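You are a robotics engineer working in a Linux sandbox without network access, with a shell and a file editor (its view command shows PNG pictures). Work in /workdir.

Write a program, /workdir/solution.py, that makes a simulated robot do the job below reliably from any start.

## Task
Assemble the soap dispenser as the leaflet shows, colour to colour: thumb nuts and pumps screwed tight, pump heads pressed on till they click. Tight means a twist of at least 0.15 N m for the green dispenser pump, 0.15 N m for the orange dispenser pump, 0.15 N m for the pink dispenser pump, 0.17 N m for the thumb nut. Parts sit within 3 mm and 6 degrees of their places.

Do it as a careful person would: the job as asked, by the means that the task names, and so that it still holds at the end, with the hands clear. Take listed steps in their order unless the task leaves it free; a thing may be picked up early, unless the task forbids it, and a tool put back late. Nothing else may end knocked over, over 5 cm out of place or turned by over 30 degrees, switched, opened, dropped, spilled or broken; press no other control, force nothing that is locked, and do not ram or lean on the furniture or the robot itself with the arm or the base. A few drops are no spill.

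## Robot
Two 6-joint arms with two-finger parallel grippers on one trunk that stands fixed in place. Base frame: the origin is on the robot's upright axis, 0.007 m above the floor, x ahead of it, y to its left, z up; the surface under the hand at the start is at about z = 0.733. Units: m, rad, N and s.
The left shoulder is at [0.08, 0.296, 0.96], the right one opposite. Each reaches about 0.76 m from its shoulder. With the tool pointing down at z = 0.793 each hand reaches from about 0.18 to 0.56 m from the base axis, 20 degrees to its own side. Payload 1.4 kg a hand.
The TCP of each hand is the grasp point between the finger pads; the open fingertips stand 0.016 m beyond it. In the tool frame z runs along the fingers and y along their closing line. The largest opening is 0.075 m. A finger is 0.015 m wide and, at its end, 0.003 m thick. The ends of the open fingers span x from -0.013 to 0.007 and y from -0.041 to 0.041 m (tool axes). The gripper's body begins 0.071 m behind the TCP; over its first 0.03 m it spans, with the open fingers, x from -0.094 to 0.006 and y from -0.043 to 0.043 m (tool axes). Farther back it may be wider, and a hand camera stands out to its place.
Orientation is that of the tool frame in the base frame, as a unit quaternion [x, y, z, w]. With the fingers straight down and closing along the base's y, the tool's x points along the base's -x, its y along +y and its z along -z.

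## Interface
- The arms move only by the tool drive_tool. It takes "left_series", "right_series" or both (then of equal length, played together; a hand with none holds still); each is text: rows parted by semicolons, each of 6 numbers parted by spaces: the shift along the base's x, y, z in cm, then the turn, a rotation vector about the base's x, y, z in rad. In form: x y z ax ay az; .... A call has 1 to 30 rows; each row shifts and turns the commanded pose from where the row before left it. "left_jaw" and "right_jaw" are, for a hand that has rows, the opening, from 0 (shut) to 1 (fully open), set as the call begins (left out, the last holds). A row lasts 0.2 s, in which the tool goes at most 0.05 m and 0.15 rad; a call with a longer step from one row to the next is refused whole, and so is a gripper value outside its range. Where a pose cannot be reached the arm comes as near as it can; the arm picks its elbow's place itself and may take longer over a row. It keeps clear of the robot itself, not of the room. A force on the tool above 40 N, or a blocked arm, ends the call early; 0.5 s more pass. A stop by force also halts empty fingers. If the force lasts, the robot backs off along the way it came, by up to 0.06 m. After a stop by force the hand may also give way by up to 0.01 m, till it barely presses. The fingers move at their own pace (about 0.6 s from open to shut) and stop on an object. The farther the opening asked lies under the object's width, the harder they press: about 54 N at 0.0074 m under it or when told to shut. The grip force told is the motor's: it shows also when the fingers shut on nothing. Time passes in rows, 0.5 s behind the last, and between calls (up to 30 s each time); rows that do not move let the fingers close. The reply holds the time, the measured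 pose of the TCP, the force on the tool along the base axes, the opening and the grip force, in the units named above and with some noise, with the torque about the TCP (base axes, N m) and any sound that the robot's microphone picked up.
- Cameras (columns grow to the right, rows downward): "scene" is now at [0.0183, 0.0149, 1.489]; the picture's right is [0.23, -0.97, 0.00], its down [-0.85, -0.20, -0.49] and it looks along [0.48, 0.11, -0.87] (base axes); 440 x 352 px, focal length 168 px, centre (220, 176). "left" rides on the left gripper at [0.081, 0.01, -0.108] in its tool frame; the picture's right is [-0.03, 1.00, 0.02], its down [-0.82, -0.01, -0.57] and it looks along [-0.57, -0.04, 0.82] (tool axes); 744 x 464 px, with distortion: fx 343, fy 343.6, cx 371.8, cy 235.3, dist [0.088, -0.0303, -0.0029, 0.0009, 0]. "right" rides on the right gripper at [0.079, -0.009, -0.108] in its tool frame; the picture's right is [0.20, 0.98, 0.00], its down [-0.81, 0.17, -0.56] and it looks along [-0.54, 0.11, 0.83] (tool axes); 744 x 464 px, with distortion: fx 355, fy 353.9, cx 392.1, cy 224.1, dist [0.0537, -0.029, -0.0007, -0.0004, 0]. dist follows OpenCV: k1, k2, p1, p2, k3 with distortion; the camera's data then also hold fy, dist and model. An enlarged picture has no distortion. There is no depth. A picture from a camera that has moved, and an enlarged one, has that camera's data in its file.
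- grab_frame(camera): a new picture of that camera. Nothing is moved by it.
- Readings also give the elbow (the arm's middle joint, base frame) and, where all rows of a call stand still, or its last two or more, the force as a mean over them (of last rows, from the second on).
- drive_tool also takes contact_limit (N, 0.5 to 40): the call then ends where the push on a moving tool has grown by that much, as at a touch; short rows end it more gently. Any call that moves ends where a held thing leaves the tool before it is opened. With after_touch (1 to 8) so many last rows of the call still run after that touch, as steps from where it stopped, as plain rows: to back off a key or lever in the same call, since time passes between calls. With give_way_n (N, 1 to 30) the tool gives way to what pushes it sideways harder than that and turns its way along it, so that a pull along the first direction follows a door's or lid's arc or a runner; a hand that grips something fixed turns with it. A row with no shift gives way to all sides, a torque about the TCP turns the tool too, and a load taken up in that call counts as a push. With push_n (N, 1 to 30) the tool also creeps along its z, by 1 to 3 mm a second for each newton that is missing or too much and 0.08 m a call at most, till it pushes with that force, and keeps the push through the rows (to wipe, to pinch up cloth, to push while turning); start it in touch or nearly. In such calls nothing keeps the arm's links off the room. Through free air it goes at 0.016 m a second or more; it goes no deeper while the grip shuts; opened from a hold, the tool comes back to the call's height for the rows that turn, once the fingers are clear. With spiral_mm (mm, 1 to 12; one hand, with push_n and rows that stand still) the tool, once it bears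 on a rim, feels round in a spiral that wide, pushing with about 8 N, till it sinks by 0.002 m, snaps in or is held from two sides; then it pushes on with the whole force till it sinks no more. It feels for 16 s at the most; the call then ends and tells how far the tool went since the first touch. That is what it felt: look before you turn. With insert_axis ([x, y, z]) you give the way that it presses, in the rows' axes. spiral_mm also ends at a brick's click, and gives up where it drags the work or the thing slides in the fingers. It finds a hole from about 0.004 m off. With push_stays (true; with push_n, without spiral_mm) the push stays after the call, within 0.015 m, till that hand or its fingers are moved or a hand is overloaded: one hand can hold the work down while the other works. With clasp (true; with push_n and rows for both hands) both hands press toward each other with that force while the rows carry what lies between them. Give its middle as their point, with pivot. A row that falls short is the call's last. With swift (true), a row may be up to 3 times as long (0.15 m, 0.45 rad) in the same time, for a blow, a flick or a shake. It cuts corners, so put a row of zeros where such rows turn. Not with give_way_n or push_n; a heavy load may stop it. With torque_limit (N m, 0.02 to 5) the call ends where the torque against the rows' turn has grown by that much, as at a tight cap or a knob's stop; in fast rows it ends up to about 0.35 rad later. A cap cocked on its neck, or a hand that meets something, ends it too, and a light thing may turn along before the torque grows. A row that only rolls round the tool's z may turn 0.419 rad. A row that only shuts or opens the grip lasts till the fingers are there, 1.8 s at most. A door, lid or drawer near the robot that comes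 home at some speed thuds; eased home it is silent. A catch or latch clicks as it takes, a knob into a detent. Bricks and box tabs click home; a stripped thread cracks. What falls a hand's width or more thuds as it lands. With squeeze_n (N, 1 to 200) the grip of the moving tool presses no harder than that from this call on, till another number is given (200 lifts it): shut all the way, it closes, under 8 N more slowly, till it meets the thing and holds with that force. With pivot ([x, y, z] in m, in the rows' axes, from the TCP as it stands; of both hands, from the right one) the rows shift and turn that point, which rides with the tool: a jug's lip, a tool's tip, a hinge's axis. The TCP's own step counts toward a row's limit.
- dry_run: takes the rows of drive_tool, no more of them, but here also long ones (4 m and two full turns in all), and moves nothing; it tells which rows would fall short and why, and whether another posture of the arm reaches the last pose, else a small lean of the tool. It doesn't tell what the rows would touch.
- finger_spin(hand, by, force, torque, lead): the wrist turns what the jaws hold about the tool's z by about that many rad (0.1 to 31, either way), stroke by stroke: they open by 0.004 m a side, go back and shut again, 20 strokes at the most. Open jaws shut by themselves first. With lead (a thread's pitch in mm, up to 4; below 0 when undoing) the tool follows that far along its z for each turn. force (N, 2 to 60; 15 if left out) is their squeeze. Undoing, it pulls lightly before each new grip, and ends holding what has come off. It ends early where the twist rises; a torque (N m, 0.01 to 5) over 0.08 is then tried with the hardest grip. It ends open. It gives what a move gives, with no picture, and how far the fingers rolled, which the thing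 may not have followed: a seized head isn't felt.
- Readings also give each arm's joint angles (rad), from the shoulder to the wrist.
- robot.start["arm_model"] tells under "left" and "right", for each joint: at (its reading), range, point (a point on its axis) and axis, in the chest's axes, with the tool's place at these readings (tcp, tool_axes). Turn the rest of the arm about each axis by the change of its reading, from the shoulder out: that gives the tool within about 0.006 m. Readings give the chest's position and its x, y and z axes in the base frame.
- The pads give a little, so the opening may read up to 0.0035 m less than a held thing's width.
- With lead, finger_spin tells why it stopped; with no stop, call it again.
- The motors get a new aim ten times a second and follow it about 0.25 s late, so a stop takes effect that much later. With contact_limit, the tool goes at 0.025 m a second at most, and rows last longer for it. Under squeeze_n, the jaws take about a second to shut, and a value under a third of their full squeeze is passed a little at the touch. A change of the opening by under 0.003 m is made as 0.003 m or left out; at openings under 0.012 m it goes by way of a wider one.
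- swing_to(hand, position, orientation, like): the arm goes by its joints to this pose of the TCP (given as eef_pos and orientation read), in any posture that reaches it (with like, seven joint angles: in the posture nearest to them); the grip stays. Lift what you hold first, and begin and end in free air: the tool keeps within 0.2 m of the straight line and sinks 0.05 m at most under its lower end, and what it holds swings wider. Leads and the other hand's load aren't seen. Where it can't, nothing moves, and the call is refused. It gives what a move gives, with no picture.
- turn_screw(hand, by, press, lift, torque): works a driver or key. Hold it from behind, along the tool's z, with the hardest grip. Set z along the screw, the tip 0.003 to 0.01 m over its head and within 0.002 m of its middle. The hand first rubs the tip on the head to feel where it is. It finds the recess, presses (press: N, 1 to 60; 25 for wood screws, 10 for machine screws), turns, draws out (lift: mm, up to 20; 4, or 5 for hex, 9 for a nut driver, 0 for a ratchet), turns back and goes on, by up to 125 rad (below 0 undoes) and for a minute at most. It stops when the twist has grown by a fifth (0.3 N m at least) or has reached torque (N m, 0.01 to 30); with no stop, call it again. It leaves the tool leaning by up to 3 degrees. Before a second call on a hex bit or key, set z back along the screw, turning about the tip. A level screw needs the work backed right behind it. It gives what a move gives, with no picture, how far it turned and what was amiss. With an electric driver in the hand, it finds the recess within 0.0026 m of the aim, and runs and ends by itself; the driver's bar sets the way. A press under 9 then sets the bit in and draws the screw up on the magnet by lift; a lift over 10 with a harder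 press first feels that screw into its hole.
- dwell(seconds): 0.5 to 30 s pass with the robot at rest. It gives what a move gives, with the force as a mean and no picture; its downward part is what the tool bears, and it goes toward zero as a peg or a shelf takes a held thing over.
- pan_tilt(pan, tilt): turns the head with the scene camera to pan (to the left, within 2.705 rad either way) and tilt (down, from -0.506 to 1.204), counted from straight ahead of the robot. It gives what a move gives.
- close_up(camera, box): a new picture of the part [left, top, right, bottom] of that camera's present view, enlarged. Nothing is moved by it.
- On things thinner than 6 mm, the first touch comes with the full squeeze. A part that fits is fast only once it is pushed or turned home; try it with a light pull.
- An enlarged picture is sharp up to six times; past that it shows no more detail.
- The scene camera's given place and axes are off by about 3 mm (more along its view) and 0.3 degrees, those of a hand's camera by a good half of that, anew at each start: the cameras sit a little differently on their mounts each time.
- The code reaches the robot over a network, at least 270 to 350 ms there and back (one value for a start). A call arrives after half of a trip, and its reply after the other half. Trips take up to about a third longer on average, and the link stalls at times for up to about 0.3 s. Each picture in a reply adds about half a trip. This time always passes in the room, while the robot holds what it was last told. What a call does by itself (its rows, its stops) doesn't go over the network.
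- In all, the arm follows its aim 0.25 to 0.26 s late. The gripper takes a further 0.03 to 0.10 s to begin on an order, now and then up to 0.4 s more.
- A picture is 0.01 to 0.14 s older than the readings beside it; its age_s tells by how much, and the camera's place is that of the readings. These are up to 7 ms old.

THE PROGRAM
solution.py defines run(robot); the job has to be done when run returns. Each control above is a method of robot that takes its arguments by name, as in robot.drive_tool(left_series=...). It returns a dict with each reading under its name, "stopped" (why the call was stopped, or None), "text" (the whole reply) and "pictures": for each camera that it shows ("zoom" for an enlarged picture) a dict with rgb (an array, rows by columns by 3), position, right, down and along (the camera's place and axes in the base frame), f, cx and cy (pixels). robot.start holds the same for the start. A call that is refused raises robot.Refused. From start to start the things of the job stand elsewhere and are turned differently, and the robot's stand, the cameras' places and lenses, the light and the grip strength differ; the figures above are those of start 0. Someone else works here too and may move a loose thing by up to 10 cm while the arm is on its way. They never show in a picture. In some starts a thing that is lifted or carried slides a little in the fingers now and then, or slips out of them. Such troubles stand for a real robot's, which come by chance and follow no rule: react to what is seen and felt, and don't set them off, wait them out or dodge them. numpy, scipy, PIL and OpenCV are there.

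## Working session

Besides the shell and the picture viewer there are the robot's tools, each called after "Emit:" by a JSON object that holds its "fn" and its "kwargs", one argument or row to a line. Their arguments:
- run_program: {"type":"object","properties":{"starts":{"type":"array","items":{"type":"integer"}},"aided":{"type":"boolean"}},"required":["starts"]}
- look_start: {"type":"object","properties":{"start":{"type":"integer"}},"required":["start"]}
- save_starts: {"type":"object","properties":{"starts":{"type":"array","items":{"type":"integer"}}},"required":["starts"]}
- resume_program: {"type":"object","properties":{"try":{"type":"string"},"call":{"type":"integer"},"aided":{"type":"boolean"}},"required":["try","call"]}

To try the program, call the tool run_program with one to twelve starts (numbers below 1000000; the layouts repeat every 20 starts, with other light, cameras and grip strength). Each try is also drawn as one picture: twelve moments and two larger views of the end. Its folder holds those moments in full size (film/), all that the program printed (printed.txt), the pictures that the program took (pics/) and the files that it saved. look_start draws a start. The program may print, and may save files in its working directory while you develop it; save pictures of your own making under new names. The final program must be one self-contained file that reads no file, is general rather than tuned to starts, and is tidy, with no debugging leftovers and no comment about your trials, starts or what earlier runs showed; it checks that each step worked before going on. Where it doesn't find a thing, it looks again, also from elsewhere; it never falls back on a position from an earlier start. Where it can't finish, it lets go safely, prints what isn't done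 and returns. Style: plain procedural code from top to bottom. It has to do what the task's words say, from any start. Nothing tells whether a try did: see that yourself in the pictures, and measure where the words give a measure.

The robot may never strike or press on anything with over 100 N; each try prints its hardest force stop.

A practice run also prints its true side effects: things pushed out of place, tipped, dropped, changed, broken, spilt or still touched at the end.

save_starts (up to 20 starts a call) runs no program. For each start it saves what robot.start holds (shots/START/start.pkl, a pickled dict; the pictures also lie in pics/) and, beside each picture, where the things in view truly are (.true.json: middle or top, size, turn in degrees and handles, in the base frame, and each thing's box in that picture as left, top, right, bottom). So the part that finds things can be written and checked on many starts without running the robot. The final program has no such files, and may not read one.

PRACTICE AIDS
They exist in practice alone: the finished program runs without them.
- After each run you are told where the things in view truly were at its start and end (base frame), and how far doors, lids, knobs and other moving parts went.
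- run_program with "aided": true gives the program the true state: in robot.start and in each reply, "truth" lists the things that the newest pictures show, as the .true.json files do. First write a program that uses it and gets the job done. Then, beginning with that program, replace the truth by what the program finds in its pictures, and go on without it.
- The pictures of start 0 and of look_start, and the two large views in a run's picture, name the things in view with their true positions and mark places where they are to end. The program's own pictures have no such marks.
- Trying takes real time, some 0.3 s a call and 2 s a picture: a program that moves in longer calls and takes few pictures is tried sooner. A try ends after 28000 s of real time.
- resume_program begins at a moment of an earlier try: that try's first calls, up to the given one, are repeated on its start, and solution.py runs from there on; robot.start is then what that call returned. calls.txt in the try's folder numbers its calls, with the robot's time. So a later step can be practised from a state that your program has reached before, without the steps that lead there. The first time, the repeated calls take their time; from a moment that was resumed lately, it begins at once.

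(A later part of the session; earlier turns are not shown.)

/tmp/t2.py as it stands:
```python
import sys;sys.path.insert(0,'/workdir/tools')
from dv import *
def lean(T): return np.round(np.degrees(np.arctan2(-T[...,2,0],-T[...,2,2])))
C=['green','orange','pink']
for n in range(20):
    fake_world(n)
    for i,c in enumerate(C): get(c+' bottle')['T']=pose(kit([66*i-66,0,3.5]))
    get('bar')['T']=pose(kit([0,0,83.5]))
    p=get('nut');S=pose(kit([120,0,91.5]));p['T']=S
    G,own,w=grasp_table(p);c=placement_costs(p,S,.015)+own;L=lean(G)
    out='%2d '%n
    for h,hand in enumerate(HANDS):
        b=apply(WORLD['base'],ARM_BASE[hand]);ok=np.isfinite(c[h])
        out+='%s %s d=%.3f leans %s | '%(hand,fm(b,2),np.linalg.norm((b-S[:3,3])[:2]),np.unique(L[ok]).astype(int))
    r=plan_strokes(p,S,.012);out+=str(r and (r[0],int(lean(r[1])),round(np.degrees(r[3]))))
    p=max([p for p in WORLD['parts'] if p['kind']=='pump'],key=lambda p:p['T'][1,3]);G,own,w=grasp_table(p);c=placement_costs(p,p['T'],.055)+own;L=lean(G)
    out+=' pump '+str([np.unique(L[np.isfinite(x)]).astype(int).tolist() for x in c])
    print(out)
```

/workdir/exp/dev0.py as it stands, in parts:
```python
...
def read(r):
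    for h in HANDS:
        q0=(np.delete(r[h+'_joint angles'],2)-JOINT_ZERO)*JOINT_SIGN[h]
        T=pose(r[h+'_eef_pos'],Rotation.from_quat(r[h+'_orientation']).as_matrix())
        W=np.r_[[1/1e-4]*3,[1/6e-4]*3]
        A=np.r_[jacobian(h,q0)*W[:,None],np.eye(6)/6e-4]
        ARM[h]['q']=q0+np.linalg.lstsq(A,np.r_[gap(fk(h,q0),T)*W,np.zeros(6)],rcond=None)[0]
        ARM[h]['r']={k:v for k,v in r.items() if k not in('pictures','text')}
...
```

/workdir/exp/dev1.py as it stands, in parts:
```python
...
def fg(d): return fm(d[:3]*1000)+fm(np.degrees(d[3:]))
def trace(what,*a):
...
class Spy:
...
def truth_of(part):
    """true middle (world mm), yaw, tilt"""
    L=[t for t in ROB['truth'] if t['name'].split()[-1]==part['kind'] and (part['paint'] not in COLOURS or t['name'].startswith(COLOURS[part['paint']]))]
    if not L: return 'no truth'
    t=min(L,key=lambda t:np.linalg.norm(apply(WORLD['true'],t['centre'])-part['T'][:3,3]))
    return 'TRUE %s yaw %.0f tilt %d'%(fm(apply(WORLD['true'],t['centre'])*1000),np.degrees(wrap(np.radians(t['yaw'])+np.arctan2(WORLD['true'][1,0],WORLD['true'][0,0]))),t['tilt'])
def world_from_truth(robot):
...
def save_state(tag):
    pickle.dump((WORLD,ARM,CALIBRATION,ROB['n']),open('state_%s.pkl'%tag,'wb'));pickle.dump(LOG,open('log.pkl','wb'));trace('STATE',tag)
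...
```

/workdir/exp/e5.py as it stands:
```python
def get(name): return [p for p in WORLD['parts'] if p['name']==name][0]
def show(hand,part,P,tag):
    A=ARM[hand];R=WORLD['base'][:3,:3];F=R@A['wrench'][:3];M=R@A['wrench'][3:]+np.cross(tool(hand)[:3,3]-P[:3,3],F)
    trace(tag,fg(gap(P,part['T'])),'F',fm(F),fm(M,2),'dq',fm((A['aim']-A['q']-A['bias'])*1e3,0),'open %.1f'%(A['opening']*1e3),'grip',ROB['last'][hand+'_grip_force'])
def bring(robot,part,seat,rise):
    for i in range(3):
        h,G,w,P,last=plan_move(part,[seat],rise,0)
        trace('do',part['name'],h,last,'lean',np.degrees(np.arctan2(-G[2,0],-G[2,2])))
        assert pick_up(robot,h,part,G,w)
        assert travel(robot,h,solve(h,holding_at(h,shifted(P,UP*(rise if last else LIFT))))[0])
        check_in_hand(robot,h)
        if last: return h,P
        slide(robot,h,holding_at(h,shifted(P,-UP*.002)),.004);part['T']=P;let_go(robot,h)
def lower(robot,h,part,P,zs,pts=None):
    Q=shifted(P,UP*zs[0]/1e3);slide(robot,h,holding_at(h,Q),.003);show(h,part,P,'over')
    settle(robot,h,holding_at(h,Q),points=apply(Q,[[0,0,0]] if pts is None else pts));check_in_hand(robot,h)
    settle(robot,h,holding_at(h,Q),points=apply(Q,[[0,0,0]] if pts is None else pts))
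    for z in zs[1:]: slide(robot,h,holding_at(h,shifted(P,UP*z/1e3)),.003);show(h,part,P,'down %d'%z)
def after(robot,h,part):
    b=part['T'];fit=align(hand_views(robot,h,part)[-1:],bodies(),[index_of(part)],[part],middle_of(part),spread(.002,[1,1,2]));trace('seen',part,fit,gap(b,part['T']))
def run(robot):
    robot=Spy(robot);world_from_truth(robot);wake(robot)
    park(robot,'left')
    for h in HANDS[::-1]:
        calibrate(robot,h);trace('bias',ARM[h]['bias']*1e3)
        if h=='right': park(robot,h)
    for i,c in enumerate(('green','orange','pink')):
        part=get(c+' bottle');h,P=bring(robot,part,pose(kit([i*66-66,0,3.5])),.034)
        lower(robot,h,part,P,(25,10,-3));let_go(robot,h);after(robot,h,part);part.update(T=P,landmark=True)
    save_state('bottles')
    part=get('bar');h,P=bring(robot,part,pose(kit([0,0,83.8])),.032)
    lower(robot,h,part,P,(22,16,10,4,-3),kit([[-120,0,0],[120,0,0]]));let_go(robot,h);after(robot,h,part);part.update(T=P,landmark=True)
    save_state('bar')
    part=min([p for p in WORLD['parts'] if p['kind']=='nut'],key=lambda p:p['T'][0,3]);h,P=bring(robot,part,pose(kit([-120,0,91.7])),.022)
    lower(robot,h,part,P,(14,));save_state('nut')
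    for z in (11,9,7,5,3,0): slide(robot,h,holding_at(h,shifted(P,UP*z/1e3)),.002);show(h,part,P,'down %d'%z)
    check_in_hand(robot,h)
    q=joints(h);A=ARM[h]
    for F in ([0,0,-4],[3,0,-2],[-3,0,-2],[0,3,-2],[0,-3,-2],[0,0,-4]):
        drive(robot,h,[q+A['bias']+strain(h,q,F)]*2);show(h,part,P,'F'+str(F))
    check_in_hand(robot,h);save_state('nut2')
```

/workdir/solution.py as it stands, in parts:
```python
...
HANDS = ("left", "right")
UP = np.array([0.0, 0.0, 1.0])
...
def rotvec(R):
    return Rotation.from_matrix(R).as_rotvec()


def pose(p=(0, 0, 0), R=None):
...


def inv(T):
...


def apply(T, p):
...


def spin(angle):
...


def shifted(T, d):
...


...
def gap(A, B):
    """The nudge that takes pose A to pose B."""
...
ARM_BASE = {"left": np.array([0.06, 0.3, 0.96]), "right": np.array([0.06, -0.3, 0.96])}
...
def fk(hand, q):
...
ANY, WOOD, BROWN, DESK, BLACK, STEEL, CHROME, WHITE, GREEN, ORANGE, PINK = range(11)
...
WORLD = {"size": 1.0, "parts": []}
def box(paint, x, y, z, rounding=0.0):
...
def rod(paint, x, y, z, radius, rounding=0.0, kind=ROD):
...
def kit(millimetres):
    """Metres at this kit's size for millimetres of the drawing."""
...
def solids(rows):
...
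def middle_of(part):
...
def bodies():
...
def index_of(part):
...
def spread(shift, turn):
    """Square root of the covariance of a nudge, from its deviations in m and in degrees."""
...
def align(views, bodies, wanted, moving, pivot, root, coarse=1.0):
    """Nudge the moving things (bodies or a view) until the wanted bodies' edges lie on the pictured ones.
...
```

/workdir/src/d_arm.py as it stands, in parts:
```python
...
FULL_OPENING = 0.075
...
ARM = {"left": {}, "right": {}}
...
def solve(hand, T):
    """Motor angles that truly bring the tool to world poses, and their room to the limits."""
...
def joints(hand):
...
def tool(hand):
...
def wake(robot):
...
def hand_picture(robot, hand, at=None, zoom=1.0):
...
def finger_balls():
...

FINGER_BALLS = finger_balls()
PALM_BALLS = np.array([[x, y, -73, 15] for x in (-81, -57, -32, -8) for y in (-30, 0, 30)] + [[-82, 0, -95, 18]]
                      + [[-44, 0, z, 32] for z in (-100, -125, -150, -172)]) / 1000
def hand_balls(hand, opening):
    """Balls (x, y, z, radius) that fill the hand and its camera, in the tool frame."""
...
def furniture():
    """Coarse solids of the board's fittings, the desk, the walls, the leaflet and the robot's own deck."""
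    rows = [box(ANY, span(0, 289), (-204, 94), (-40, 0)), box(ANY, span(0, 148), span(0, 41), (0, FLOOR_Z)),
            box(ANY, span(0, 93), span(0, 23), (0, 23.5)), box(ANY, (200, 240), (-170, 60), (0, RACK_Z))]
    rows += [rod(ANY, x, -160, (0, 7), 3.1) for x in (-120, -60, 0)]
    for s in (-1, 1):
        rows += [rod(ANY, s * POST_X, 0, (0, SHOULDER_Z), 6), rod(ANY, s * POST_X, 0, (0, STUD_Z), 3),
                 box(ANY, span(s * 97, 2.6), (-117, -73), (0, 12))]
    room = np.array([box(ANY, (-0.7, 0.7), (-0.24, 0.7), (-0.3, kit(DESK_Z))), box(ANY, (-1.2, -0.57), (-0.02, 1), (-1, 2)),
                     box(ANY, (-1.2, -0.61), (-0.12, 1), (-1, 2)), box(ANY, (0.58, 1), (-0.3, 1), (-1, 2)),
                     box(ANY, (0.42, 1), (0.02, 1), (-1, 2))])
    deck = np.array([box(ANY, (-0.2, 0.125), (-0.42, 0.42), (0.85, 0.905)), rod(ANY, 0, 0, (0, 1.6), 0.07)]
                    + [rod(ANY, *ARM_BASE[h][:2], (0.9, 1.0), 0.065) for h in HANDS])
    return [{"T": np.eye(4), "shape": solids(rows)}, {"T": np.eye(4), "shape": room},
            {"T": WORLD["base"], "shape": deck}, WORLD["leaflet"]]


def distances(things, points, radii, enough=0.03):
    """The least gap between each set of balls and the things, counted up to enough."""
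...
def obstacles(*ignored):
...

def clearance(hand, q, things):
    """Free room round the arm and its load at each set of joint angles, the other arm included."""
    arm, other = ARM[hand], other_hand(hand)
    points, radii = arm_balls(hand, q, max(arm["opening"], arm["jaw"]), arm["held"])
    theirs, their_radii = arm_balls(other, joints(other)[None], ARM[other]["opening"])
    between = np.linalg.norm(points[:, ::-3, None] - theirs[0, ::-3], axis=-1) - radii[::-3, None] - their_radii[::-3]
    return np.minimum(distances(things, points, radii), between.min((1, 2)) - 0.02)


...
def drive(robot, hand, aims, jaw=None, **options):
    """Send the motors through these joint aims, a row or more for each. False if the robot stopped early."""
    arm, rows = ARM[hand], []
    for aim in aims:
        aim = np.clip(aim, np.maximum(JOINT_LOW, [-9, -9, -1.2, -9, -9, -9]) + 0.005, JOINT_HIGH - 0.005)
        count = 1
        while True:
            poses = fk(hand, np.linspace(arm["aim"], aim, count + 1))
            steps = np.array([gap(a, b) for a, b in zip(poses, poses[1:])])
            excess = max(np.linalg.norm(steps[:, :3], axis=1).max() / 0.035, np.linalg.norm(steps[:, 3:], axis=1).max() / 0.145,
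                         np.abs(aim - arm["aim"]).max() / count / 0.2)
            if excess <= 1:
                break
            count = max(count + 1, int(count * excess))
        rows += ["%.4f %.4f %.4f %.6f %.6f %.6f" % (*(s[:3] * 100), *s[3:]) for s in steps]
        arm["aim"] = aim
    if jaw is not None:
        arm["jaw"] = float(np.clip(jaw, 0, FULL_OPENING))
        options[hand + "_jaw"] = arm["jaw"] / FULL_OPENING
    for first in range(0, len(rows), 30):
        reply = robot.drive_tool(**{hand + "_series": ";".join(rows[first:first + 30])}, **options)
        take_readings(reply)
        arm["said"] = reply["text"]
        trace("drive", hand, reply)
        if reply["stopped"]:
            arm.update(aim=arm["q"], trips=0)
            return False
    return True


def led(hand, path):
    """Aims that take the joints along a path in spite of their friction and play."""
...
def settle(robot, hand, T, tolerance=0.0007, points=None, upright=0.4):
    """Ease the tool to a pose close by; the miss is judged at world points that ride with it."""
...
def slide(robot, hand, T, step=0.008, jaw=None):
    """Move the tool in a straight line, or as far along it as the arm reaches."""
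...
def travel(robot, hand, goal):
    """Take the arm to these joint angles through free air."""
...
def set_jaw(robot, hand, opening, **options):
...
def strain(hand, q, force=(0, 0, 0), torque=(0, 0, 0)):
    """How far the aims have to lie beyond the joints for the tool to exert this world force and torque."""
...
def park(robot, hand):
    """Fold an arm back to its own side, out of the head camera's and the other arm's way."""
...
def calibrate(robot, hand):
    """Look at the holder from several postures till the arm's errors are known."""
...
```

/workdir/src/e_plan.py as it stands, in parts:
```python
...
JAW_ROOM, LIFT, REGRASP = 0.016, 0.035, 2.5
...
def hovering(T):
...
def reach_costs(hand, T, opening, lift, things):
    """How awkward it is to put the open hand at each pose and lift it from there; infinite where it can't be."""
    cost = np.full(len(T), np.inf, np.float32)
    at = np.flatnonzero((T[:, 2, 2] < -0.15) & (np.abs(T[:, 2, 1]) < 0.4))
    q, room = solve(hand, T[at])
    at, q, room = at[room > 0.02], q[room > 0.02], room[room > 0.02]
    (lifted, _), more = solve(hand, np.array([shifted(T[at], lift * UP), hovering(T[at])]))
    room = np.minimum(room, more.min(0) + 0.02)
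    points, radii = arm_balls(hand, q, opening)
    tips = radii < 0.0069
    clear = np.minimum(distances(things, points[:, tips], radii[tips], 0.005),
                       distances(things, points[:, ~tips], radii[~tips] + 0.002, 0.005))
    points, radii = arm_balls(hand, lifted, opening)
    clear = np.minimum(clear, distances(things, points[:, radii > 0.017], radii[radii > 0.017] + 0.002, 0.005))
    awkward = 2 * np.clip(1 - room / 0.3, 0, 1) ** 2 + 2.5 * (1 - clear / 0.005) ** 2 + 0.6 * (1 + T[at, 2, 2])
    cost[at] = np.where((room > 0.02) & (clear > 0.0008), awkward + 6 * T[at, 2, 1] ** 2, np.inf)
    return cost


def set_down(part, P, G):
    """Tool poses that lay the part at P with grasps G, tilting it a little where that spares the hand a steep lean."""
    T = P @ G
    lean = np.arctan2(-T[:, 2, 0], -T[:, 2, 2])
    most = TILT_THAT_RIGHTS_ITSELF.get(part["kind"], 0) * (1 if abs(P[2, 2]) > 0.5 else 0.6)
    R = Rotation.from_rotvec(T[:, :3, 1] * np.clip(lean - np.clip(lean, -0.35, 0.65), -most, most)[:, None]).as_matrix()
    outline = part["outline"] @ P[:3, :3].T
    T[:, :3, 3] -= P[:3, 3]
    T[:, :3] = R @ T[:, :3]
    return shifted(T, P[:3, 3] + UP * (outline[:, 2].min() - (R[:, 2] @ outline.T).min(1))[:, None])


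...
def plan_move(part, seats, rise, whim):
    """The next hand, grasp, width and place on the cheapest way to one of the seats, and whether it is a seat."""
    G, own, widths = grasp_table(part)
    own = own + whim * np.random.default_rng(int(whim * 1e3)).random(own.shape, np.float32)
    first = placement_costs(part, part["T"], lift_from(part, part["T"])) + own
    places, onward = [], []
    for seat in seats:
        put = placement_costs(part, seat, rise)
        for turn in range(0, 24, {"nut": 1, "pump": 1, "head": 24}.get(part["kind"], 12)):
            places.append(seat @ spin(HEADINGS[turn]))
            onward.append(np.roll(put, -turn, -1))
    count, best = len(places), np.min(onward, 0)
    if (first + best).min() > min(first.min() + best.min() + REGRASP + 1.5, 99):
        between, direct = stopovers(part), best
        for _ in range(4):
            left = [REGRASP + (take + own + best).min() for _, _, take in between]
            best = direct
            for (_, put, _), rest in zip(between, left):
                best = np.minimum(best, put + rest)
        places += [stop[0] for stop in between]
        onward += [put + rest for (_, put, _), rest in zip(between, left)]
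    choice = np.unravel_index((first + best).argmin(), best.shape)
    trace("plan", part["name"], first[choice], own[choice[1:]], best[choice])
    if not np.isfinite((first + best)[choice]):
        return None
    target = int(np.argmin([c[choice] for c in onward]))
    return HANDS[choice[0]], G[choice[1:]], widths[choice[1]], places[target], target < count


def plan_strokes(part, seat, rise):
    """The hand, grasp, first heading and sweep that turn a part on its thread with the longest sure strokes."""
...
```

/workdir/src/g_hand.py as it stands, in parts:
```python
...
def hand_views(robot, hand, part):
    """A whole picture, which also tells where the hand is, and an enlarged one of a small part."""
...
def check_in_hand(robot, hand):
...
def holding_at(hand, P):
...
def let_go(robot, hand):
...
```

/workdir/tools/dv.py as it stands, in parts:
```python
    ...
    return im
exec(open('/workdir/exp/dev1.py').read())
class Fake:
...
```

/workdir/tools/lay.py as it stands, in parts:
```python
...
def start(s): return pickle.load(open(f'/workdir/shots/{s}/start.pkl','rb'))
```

```bash
cd /workdir && python3 - <<'E'
s=open('src/d_arm.py').read()
s=s.replace('''    deck = np.array([box(ANY, (-0.2, 0.125), (-0.42, 0.42), (0.85, 0.905)), rod(ANY, 0, 0, (0, 1.6), 0.07)]
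                    + [rod(ANY, *ARM_BASE[h][:2], (0.9, 1.0), 0.065) for h in HANDS])
    return [{"T": np.eye(4), "shape": solids(rows)}, {"T": np.eye(4), "shape": room},
            {"T": WORLD["base"], "shape": deck}, WORLD["leaflet"]]
''','''    return [{"T": np.eye(4), "shape": solids(rows)}, {"T": np.eye(4), "shape": room},
            {"T": WORLD["base"], "shape": TRUNK}, WORLD["leaflet"]]
''')
s=s.replace('''FINGER_BALLS = finger_balls()
''','''TRUNK = np.array([box(ANY, (-0.2, 0.156), (-0.5, 0.5), (0.81, 0.848)), rod(ANY, 0, 0, (0, 1.6), 0.06)]
                 + [rod(ANY, *ARM_BASE[h][:2], (0.84, 1.1), 0.058) for h in HANDS])
FINGER_BALLS = finger_balls()
''')
s=s.replace('''def clearance(hand, q, things):''','''def trunk_room(hand, q):
    """The gap to the trunk as the robot's own guard reckons it, from the motors' angles."""
    balls, T = hand_balls(hand, FULL_OPENING), fk(hand, q)
    balls = balls[(balls[:, 3] > 0.012) | (balls[:, 2] > 0.012)]
    points = balls[:, :3] @ T[:, :3, :3].transpose(0, 2, 1) + T[:, None, :3, 3]
    return distances([{"T": np.eye(4), "shape": TRUNK}], points, balls[:, 3] + 0.014)


def clearance(hand, q, things):''')
s=s.replace("return np.minimum(distances(things, points, radii), between.min((1, 2)) - 0.02)","return np.min([distances(things, points, radii), between.min((1, 2)) - 0.02, trunk_room(hand, q)], 0)")
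s=s.replace('''            excess = max(np.linalg.norm(steps[:, :3], axis=1).max() / 0.035, np.linalg.norm(steps[:, 3:], axis=1).max() / 0.145,
                         np.abs(aim - arm["aim"]).max() / count / 0.2)
''','''            excess = max(np.linalg.norm(steps[:, :3], axis=1).max() / 0.035, np.linalg.norm(steps[:, 3:], axis=1).max() / 0.145,
                         np.abs(aim - arm["aim"]).max() / count / 0.2) / (2.5 if options.get("swift") else 1)
''')
s=s.replace('''        if reply["stopped"]:
            arm.update(aim=arm["q"], trips=0)
''','''        if reply["stopped"] or "out of reach" in reply["text"]:
            arm.update(aim=arm["q"], trips=arm["trips"] if reply["stopped"] else 0)
''')
open('src/d_arm.py','w').write(s)
s=open('src/e_plan.py').read()
s=s.replace('''    (lifted, _), more = solve''','''    (lifted, hover), more = solve''')
s=s.replace('''    awkward = 2''','''    clear = np.min([clear] + [trunk_room(hand, angles) for angles in (q, lifted, hover)], 0)
    awkward = 2''')
s=s.replace('''def set_down(''','''def view_blocked(eyes, part, P):
    """How much (0 to 1) other things stand between camera places and the part at P."""
    sight = np.linspace(apply(P, part["outline"].mean(0)), eyes, 16, axis=1)[:, 2:]
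    return np.clip(1 - distances(obstacles(part), sight, 0.0, 0.01) / 0.01, 0, 1)


def set_down(''')
s=s.replace('''    places, onward = [], []
''','''    for costs, hand in zip(first, HANDS):
        able = np.isfinite(costs)
        costs[able] += 3 * view_blocked((hovering(part["T"] @ G[able]) @ ARM[hand]["mount"])[:, :3, 3], part, part["T"])
    places, onward = [], []
''')
open('src/e_plan.py','w').write(s)
s=open('src/g_hand.py').read()
s+='''

def shake(robot, hand, T):
    """Circle a little round a pose, so that a chamfer can draw the held part in."""
    angles = np.linspace(0, 2.5 * np.pi, 8)
    circle = [shifted(T, r * np.array([np.cos(a), np.sin(a), 0])) for a, r in zip(angles, [0.002] * 7 + [0])]
    drive(robot, hand, led(hand, solve(hand, np.array(circle))[0]))


def lower_onto(robot, hand, P, rim, rest, points):
    """Lower the held part toward its seat P till it has passed the rim, feeling round where it catches.

    rim and rest are heights over the seat; points, in the part's frame, have to meet their counterparts."""
    part, inside = ARM[hand]["held"], max(rest, rim - 0.01)
    for attempt in range(9):
        aim = shifted(P, 0.0011 * np.sqrt(attempt) * np.array([np.cos(2.4 * attempt), np.sin(2.4 * attempt), 0]))
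        above = shifted(aim, (rim + 0.006) * UP)
        slide(robot, hand, holding_at(hand, above), 0.004)
        if attempt % 2 == 0:
            check_in_hand(robot, hand)
        settle(robot, hand, holding_at(hand, above), points=apply(above, points), upright=0.2)
        for extra in (0.002, 0.006):
            T = holding_at(hand, shifted(aim, (inside - extra) * UP))
            slide(robot, hand, T, 0.003) if extra < 0.004 else shake(robot, hand, T)
            show(hand, part, P, "lower %d" % attempt)
            off = apply(part["T"], points) - apply(P, points)
            if off[:, 2].max() < (rim + inside) / 2 and np.linalg.norm(off[:, :2], axis=1).max() < 0.004:
                return True
    return False


def push(robot, hand, q, force=(0, 0, 0), torque=0.0, rows=3):
    """Ramp up to a force and a twist about the vertical on something that holds the joints near q."""
    aim = q + ARM[hand]["bias"] + strain(hand, q, force, torque * UP)
    return drive(robot, hand, np.linspace(ARM[hand]["aim"], aim, rows + 1)[1:])


def swung(T, P, angle):
    """A pose carried round the upright axis of P."""
    return P @ spin(angle) @ inv(P) @ T


def swing(robot, hand, T, P, angle, force=0.0, step=0.25, **options):
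    """Carry the tool from pose T round the axis of P, bearing down with a force."""
    turns = np.linspace(0, angle, int(abs(angle) / step) + 2)[1:]
    path, room = solve(hand, np.array([swung(T, P, a) for a in turns]))
    path = path[np.minimum.accumulate(room) > -0.03]
    aims = [aim + strain(hand, q, -force * UP) for aim, q in zip(led(hand, path), path)]
    return len(path) > 0 and drive(robot, hand, aims, swift=True, **options)
'''
open('src/g_hand.py','w').write(s)
s=open('exp/e5.py').read()
a=s.index('def show(');b=s.index('def bring(')
open('exp/dev1.py','a').write(s[a:b])
open('exp/e5.py','w').write(s[:a]+s[b:s.index('def lower(')]+'''def after(robot,h,part):
    b=part['T'];fit=align(hand_views(robot,h,part)[-1:],bodies(),[index_of(part)],[part],middle_of(part),spread([.0007,.0007,.002],[.5,.5,2]));trace('seen',part,fit,gap(b,part['T']))
def look(robot,h,part): hand_picture(robot,h,middle_of(part),2.5);trace('now',truth_of(part))
def hold(h,part): part['in_hand']=inv(tool(h))@part['T'];ARM[h]['held']=part
def screw_test(robot,h,part,P,seat,pitch,n):
    A=ARM[h];look(robot,h,part)
    swing(robot,h,tool(h),P,-.3,4,.13);show(h,part,P,'first');look(robot,h,part)
    z=part['T'][2,3]-seat[2,3];part['T']=shifted(seat,UP*z);let_go(robot,h);after(robot,h,part);z=part['T'][2,3]-seat[2,3]
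    h2,G,w,sweep=plan_strokes(part,seat,.012);trace('sweep',h2,np.degrees(sweep),'lean',np.degrees(np.arctan2(-G[2,0],-G[2,2])))
    if h2!=h: park(robot,h);h=h2;A=ARM[h]
    T=shifted(seat,UP*z)@G;set_jaw(robot,h,w+JAW_ROOM);assert travel(robot,h,solve(h,hovering(T))[0]);after(robot,h,part)
    slide(robot,h,T@pose([0,0,-.022]));slide(robot,h,T,.005)
    for i in range(n):
        trace('at',fg(gap(T,tool(h))));settle(robot,h,T,.0025,upright=1)
        set_jaw(robot,h,0,squeeze_n=32);part['T']=shifted(seat,UP*z);hold(h,part);T1=tool(h)
        ok=swing(robot,h,T1,seat,-sweep,2,torque_limit=.2);show(h,part,seat,'turn');look(robot,h,part)
        done=(-rotvec(part['T'][:3,:3])[2]+.5)%(2*np.pi)-.5
        if not ok:
            set_jaw(robot,h,0,squeeze_n=200);q=joints(h);T1=tool(h);free=False
            for M in (.15,.3,.45,.6,.8,1.,1.3,1.6,2):
                push(robot,h,q,torque=-M);drive(robot,h,[A['aim']]*3);show(h,part,seat,'M %.2f'%M);look(robot,h,part)
                if -gap(T1,tool(h))[5]>.6: free=M<.5;break
            push(robot,h,joints(h))
            if not free: break
            done=(-rotvec(part['T'][:3,:3])[2]+.5)%(2*np.pi)-.5
        z=max(z-pitch*done/6.28,0);T=shifted(seat,UP*z)@G
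        A['held']=None;set_jaw(robot,h,w+JAW_ROOM);swing(robot,h,swung(T,seat,-done),seat,done)
    part['T']=seat;let_go(robot,h);set_jaw(robot,h,.05,squeeze_n=200);after(robot,h,part)
def run(robot):
    robot=Spy(robot);world_from_truth(robot);wake(robot)
    nuts=abs(WORLD['base'][0,3]+.33)<.0 or [t for t in robot.start['truth'] if t['name']=='dispenser holder'][0]['centre'][0]>.53
    park(robot,'left')
    for h in HANDS[::-1]:
        calibrate(robot,h)
        if h=='right': park(robot,h)
    C=('green','orange','pink')
    for i,c in enumerate(C):
        if nuts and i<2 or i==0: continue
        part=get(c+' bottle');h,P=bring(robot,part,pose(kit([i*66-66,0,3.5])),.034)
        assert lower_onto(robot,h,P,kit(20),0,np.zeros((1,3)));slide(robot,h,holding_at(h,shifted(P,-UP*.003)),.004);let_go(robot,h);part.update(T=P,landmark=True)
    part=get('bar');h,P=bring(robot,part,pose(kit([0,0,83.8])),.032)
    assert lower_onto(robot,h,P,kit(18),0,kit([[-120,0,0],[120,0,0]]));slide(robot,h,holding_at(h,shifted(P,-UP*.003)),.004);let_go(robot,h);part.update(T=P,landmark=True);after(robot,h,part)
    save_state('bar')
    if nuts:
        seat=pose(kit([120,0,91.7]));part=max([p for p in WORLD['parts'] if p['kind']=='nut'],key=lambda p:p['T'][0,3]);h,P=bring(robot,part,seat,.022)
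        assert lower_onto(robot,h,P,kit(10),kit(5.8),np.zeros((1,3)));save_state('nut')
        screw_test(robot,h,part,P,seat,.001,32);save_state('nut2');return
    for i,c in ((2,'pink'),(1,'orange')):
        seat=pose(kit([i*66-66,0,93]));part=get(c+' pump');h,P=bring(robot,part,seat,.066)
        assert lower_onto(robot,h,P,kit(51),kit(20),kit([[0,0,-43]]))
        slide(robot,h,holding_at(h,shifted(P,UP*.02)))
        lower_onto(robot,h,P,kit(7),kit(4.5),np.zeros((1,3)));push(robot,h,joints(h),-4*UP);show(h,part,P,'pushed');save_state('pump'+c)
        screw_test(robot,h,part,P,seat,.002,12);save_state('pumped'+c)
        seat=pose(part['T'][:3,3]+kit([0,0,23]));part=get(c+' head');h,P=bring(robot,part,seat,.024)
        lower_onto(robot,h,P,kit(12),kit(8),np.zeros((1,3)));look(robot,h,part);save_state('head'+c)
        for F in (3,8,14,20,26,31):
            if F<9: q=joints(h)
            push(robot,h,q,-F*UP);show(h,part,P,'press %d'%F);look(robot,h,part)
            if 'click' in ARM[h]['said']: break
        push(robot,h,joints(h),rows=5);show(h,part,P,'eased');push(robot,h,joints(h),4*UP);show(h,part,P,'pulled');look(robot,h,part);push(robot,h,joints(h),-UP);let_go(robot,h);after(robot,h,part);save_state('headed'+c)
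''')
E
cat src/*.py exp/dev1.py exp/e5.py > solution.py; python3 /tmp/t2.py | cut -c1-3,100-220 | head -3
```

```text
 0 [-0.01 -0.57 0.21] d=0.589 leans [30 40 50 60 70 80] | ('left', 50, 120) pump [[50, 60, 70, 80], [40, 50, 60, 70, 80]]
 1 0 -30  30  40  50  60  70  80] | ('right', 50, 105) pump [[], [40, 50, 60, 70]]
 2 [-30 -20  30  40  50  60  70  80] | ('right', 50, 120) pump [[70], [40, 50, 60, 70, 80]]
```

Emit:
{"fn": "run_program", "kwargs": {
  "starts": [0,11,16],
  "aided": true
}}

```text
start 0: the program ran to its end; ended at 654 s after 447 calls; force stops 0; side effects: sd head1 was dropped, not set down; picture: runs/014_start0/film.png
truly, at the start (base frame, m): green dispenser bottle middle [0.414, 0.239, 0.797], turned -46.0 degrees; orange dispenser bottle middle [0.27, 0.321, 0.797], turned 109.0 degrees; pink dispenser bottle middle [0.209, 0.133, 0.797], turned 55.0 degrees; lock bar middle [0.383, 0.05, 0.763], turned 139.0 degrees; green dispenser pump middle [0.578, -0.067, 0.797], turned 50.0 degrees; green pump head middle [0.52, 0.16, 0.757], turned 173.0 degrees; orange dispenser pump middle [0.632, -0.006, 0.797], turned -49.0 degrees; orange pump head middle [0.217, 0.064, 0.757], turned -154.0 degrees; pink dispenser pump middle [0.524, -0.128, 0.797], turned 37.0 degrees; pink pump head middle [0.362, -0.085, 0.757], turned -27.0 degrees; thumb nut middle [0.236, 0.203, 0.755], turned -117.0 degrees; thumb nut middle [0.426, -0.108, 0.755], turned -128.0 degrees; dispenser holder middle [0.447, 0.123, 0.798], turned -41.0 degrees; dispenser leaflet middle [0.565, 0.351, 0.866], turned -44.0 degrees; dispenser board middle [0.41, 0.081, 0.767], turned -41.0 degrees; yellow t-shirt middle [0.229, 0.533, 0.761],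 its own corners (two of the hem, then the upper outer ends) [[0.174, 0.497, 0.735], [0.258, 0.461, 0.735], [0.299, 0.466, 0.734], [0.138, 0.554, 0.734]], the middle of its top edge [0.311, 0.594, 0.735], 20% lying open
truly, at the end (base frame, m): green dispenser bottle middle [0.414, 0.239, 0.797], turned -46.0 degrees; orange dispenser bottle middle [0.447, 0.123, 0.801], turned 136.0 degrees; pink dispenser bottle middle [0.497, 0.078, 0.801], turned 137.0 degrees; lock bar middle [0.448, 0.122, 0.836], turned 138.0 degrees; green dispenser pump middle [0.578, -0.067, 0.797], turned 50.0 degrees; green pump head middle [0.52, 0.16, 0.757], turned 173.0 degrees; orange dispenser pump middle [0.447, 0.123, 0.836], turned 93.0 degrees; orange pump head middle [0.426, 0.061, 0.755], turned 144.0 degrees; pink dispenser pump middle [0.497, 0.078, 0.836], turned -143.0 degrees; pink pump head middle [0.491, 0.071, 0.874], turned -41.0 degrees; thumb nut middle [0.426, -0.108, 0.755], turned -128.0 degrees; dispenser holder middle [0.447, 0.123, 0.798], turned -42.0 degrees; dispenser board middle [0.41, 0.081, 0.767], turned -41.0 degrees; dispenser leaflet middle [0.565, 0.351, 0.866], turned -44.0 degrees
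truly, parts that move: lock of locker twenty-six turns from 0 (shut) to 90 (open) degrees: 70.8 at the start, 70.8 to 70.8 on the way, 70.8 at the end

start 11: the program ran to its end; ended at 511 s after 330 calls; force stops 0; side effects: none; picture: runs/014_start11/film.png
truly, at the start (base frame, m): green dispenser bottle middle [0.397, -0.064, 0.809], turned -10.0 degrees; orange dispenser bottle middle [0.229, 0.061, 0.809], turned 46.0 degrees; pink dispenser bottle middle [0.428, 0.275, 0.809], turned -34.0 degrees; lock bar middle [0.486, -0.007, 0.775], turned 137.0 degrees; green dispenser pump middle [0.619, -0.194, 0.809], turned 135.0 degrees; green pump head middle [0.355, -0.018, 0.769], turned -48.0 degrees; orange dispenser pump middle [0.724, -0.07, 0.809], turned -25.0 degrees; orange pump head middle [0.368, 0.181, 0.769], turned 4.0 degrees; pink dispenser pump middle [0.671, -0.132, 0.809], turned -25.0 degrees; pink pump head middle [0.328, 0.262, 0.769], turned -112.0 degrees; thumb nut middle [0.545, 0.125, 0.767], turned 153.0 degrees; thumb nut middle [0.568, -0.205, 0.767], turned -31.0 degrees; dispenser holder middle [0.537, 0.056, 0.81], turned -40.0 degrees; dispenser board middle [0.5, 0.013, 0.779], turned -40.0 degrees; yellow t-shirt middle [0.312, 0.462, 0.773], its own corners (two of the hem, then the upper outer ends) [[0.257, 0.426, 0.747], [0.342, 0.391, 0.747], [0.383, 0.397, 0.746], [0.221, 0.482, 0.746]], the middle of its top edge [0.392, 0.525, 0.747], 20% lying open; dispenser leaflet middle [0.678, 0.285, 0.878], turned -41.0 degrees
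truly, at the end (base frame, m): green dispenser bottle middle [0.397, -0.064, 0.809], turned -10.0 degrees; orange dispenser bottle middle [0.23, 0.061, 0.809], turned 46.0 degrees; pink dispenser bottle middle [0.589, 0.012, 0.813], turned -41.0 degrees; lock bar middle [0.538, 0.055, 0.848], turned 139.0 degrees; green pump head middle [0.355, -0.018, 0.769], turned -48.0 degrees; orange dispenser pump middle [0.724, -0.07, 0.809], turned -25.0 degrees; orange pump head middle [0.368, 0.181, 0.769], turned 4.0 degrees; pink dispenser pump middle [0.672, -0.132, 0.809], turned -25.0 degrees; pink pump head middle [0.328, 0.262, 0.769], turned -112.0 degrees; thumb nut middle [0.545, 0.125, 0.767], turned 153.0 degrees; thumb nut middle [0.63, -0.024, 0.86], turned -8.0 degrees; dispenser holder middle [0.537, 0.056, 0.81], turned -41.0 degrees; dispenser board middle [0.5, 0.013, 0.779], turned -40.0 degrees; yellow t-shirt middle [0.312, 0.462, 0.773], its own corners (two of the hem, then the upper outer ends) [[0.257, 0.426, 0.747], [0.342, 0.391, 0.747], [0.383, 0.397, 0.746], [0.221, 0.482, 0.746]], the middle of its top edge [0.392, 0.525, 0.747], 20% lying open; dispenser leaflet middle [0.678, 0.285, 0.878], turned -41.0 degrees; third right guest lockers door middle [0.014, 0.644, 0.714], turned to 0.0 degrees (shut 0.0, open 105.0)
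truly, parts that move: lock of locker twenty-six turns from 0 (shut) to 90 (open) degrees: 5.6 at the start, 5.6 to 5.6 on the way, 5.6 at the end; third right guest lockers door turns from 0 (shut) to 105 (open) degrees: 0 at the start, 0 to 0 on the way, 0 at the end

start 16: the program crashed; ended at 333 s after 224 calls; force stops 0; side effects: none; picture: runs/014_start16/film.png
truly, at the start (base frame, m): green dispenser bottle middle [0.312, 0.282, 0.807], turned 84.0 degrees; orange dispenser bottle middle [0.434, 0.359, 0.807], turned 86.0 degrees; pink dispenser bottle middle [0.632, 0.122, 0.807], turned 159.0 degrees; lock bar middle [0.475, 0.049, 0.775], turned -43.0 degrees; green dispenser pump middle [0.566, -0.132, 0.807], turned -50.0 degrees; green pump head middle [0.294, 0.07, 0.757], turned 161.0 degrees; orange dispenser pump middle [0.683, -0.033, 0.807], turned 137.0 degrees; orange pump head middle [0.27, 0.207, 0.77], turned 145.0 degrees; pink dispenser pump middle [0.625, -0.083, 0.807], turned 149.0 degrees; pink pump head middle [0.47, 0.297, 0.77], turned 149.0 degrees; thumb nut middle [0.432, -0.048, 0.767], turned 4.0 degrees; thumb nut middle [0.598, -0.052, 0.767], turned 154.0 degrees; dispenser holder middle [0.529, 0.113, 0.808], turned -50.0 degrees; dispenser board middle [0.489, 0.079, 0.779], turned -50.0 degrees; yellow t-shirt middle [0.377, 0.552, 0.775], its own corners (two of the hem, then the upper outer ends) [[0.317, 0.525, 0.749], [0.395, 0.477, 0.749], [0.436, 0.476, 0.748], [0.29, 0.587, 0.748]], the middle of its top edge [0.467, 0.601, 0.749], 20% lying open
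truly, at the end (base frame, m): green dispenser bottle middle [0.312, 0.282, 0.807], turned 84.0 degrees; orange dispenser bottle middle [0.529, 0.112, 0.811], turned -52.0 degrees; pink dispenser bottle middle [0.57, 0.065, 0.811], turned 130.0 degrees; lock bar middle [0.471, 0.051, 0.775], turned -43.0 degrees; green dispenser pump middle [0.566, -0.132, 0.807], turned -50.0 degrees; green pump head middle [0.294, 0.07, 0.757], turned 161.0 degrees; orange dispenser pump middle [0.683, -0.033, 0.807], turned 137.0 degrees; orange pump head middle [0.27, 0.207, 0.77], turned 145.0 degrees; pink dispenser pump middle [0.622, -0.082, 0.807], turned 134.0 degrees; pink pump head middle [0.466, 0.289, 0.77], turned 154.0 degrees; thumb nut middle [0.432, -0.048, 0.767], turned 4.0 degrees; thumb nut middle [0.598, -0.052, 0.767], turned 154.0 degrees; dispenser holder middle [0.529, 0.112, 0.808], turned -50.0 degrees; dispenser board middle [0.489, 0.079, 0.779], turned -50.0 degrees; yellow t-shirt middle [0.377, 0.552, 0.775], its own corners (two of the hem, then the upper outer ends) [[0.317, 0.525, 0.749], [0.395, 0.477, 0.749], [0.436, 0.476, 0.748], [0.29, 0.587, 0.748]], the middle of its top edge [0.467, 0.601, 0.749], 20% lying open; dispenser leaflet middle [0.757, 0.232, 0.88], turned -43.0 degrees
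truly, parts that move: lock of locker twenty-six turns from 0 (shut) to 90 (open) degrees: 20.6 at the start, 20.6 to 20.6 on the way, 20.6 at the end
Traceback (most recent call last):
  File "solution.py", line 1377, in run
    seat=pose(part['T'][:3,3]+kit([0,0,23]));part=get(c+' head');h,P=bring(robot,part,seat,.024)
                                                                     ~~~~~^^^^^^^^^^^^^^^^^^^^^^
  File "solution.py", line 1320, in bring
    assert travel(robot,h,solve(h,holding_at(h,shifted(P,UP*(rise if last else LIFT))))[0])
           ~~~~~~^^^^^^^^^^^^^^^^^^^^^^^^^^^^^^^^^^^^^^^^^^^^^^^^^^^^^^^^^^^^^^^^^^^^^^^^^^
AssertionError
```

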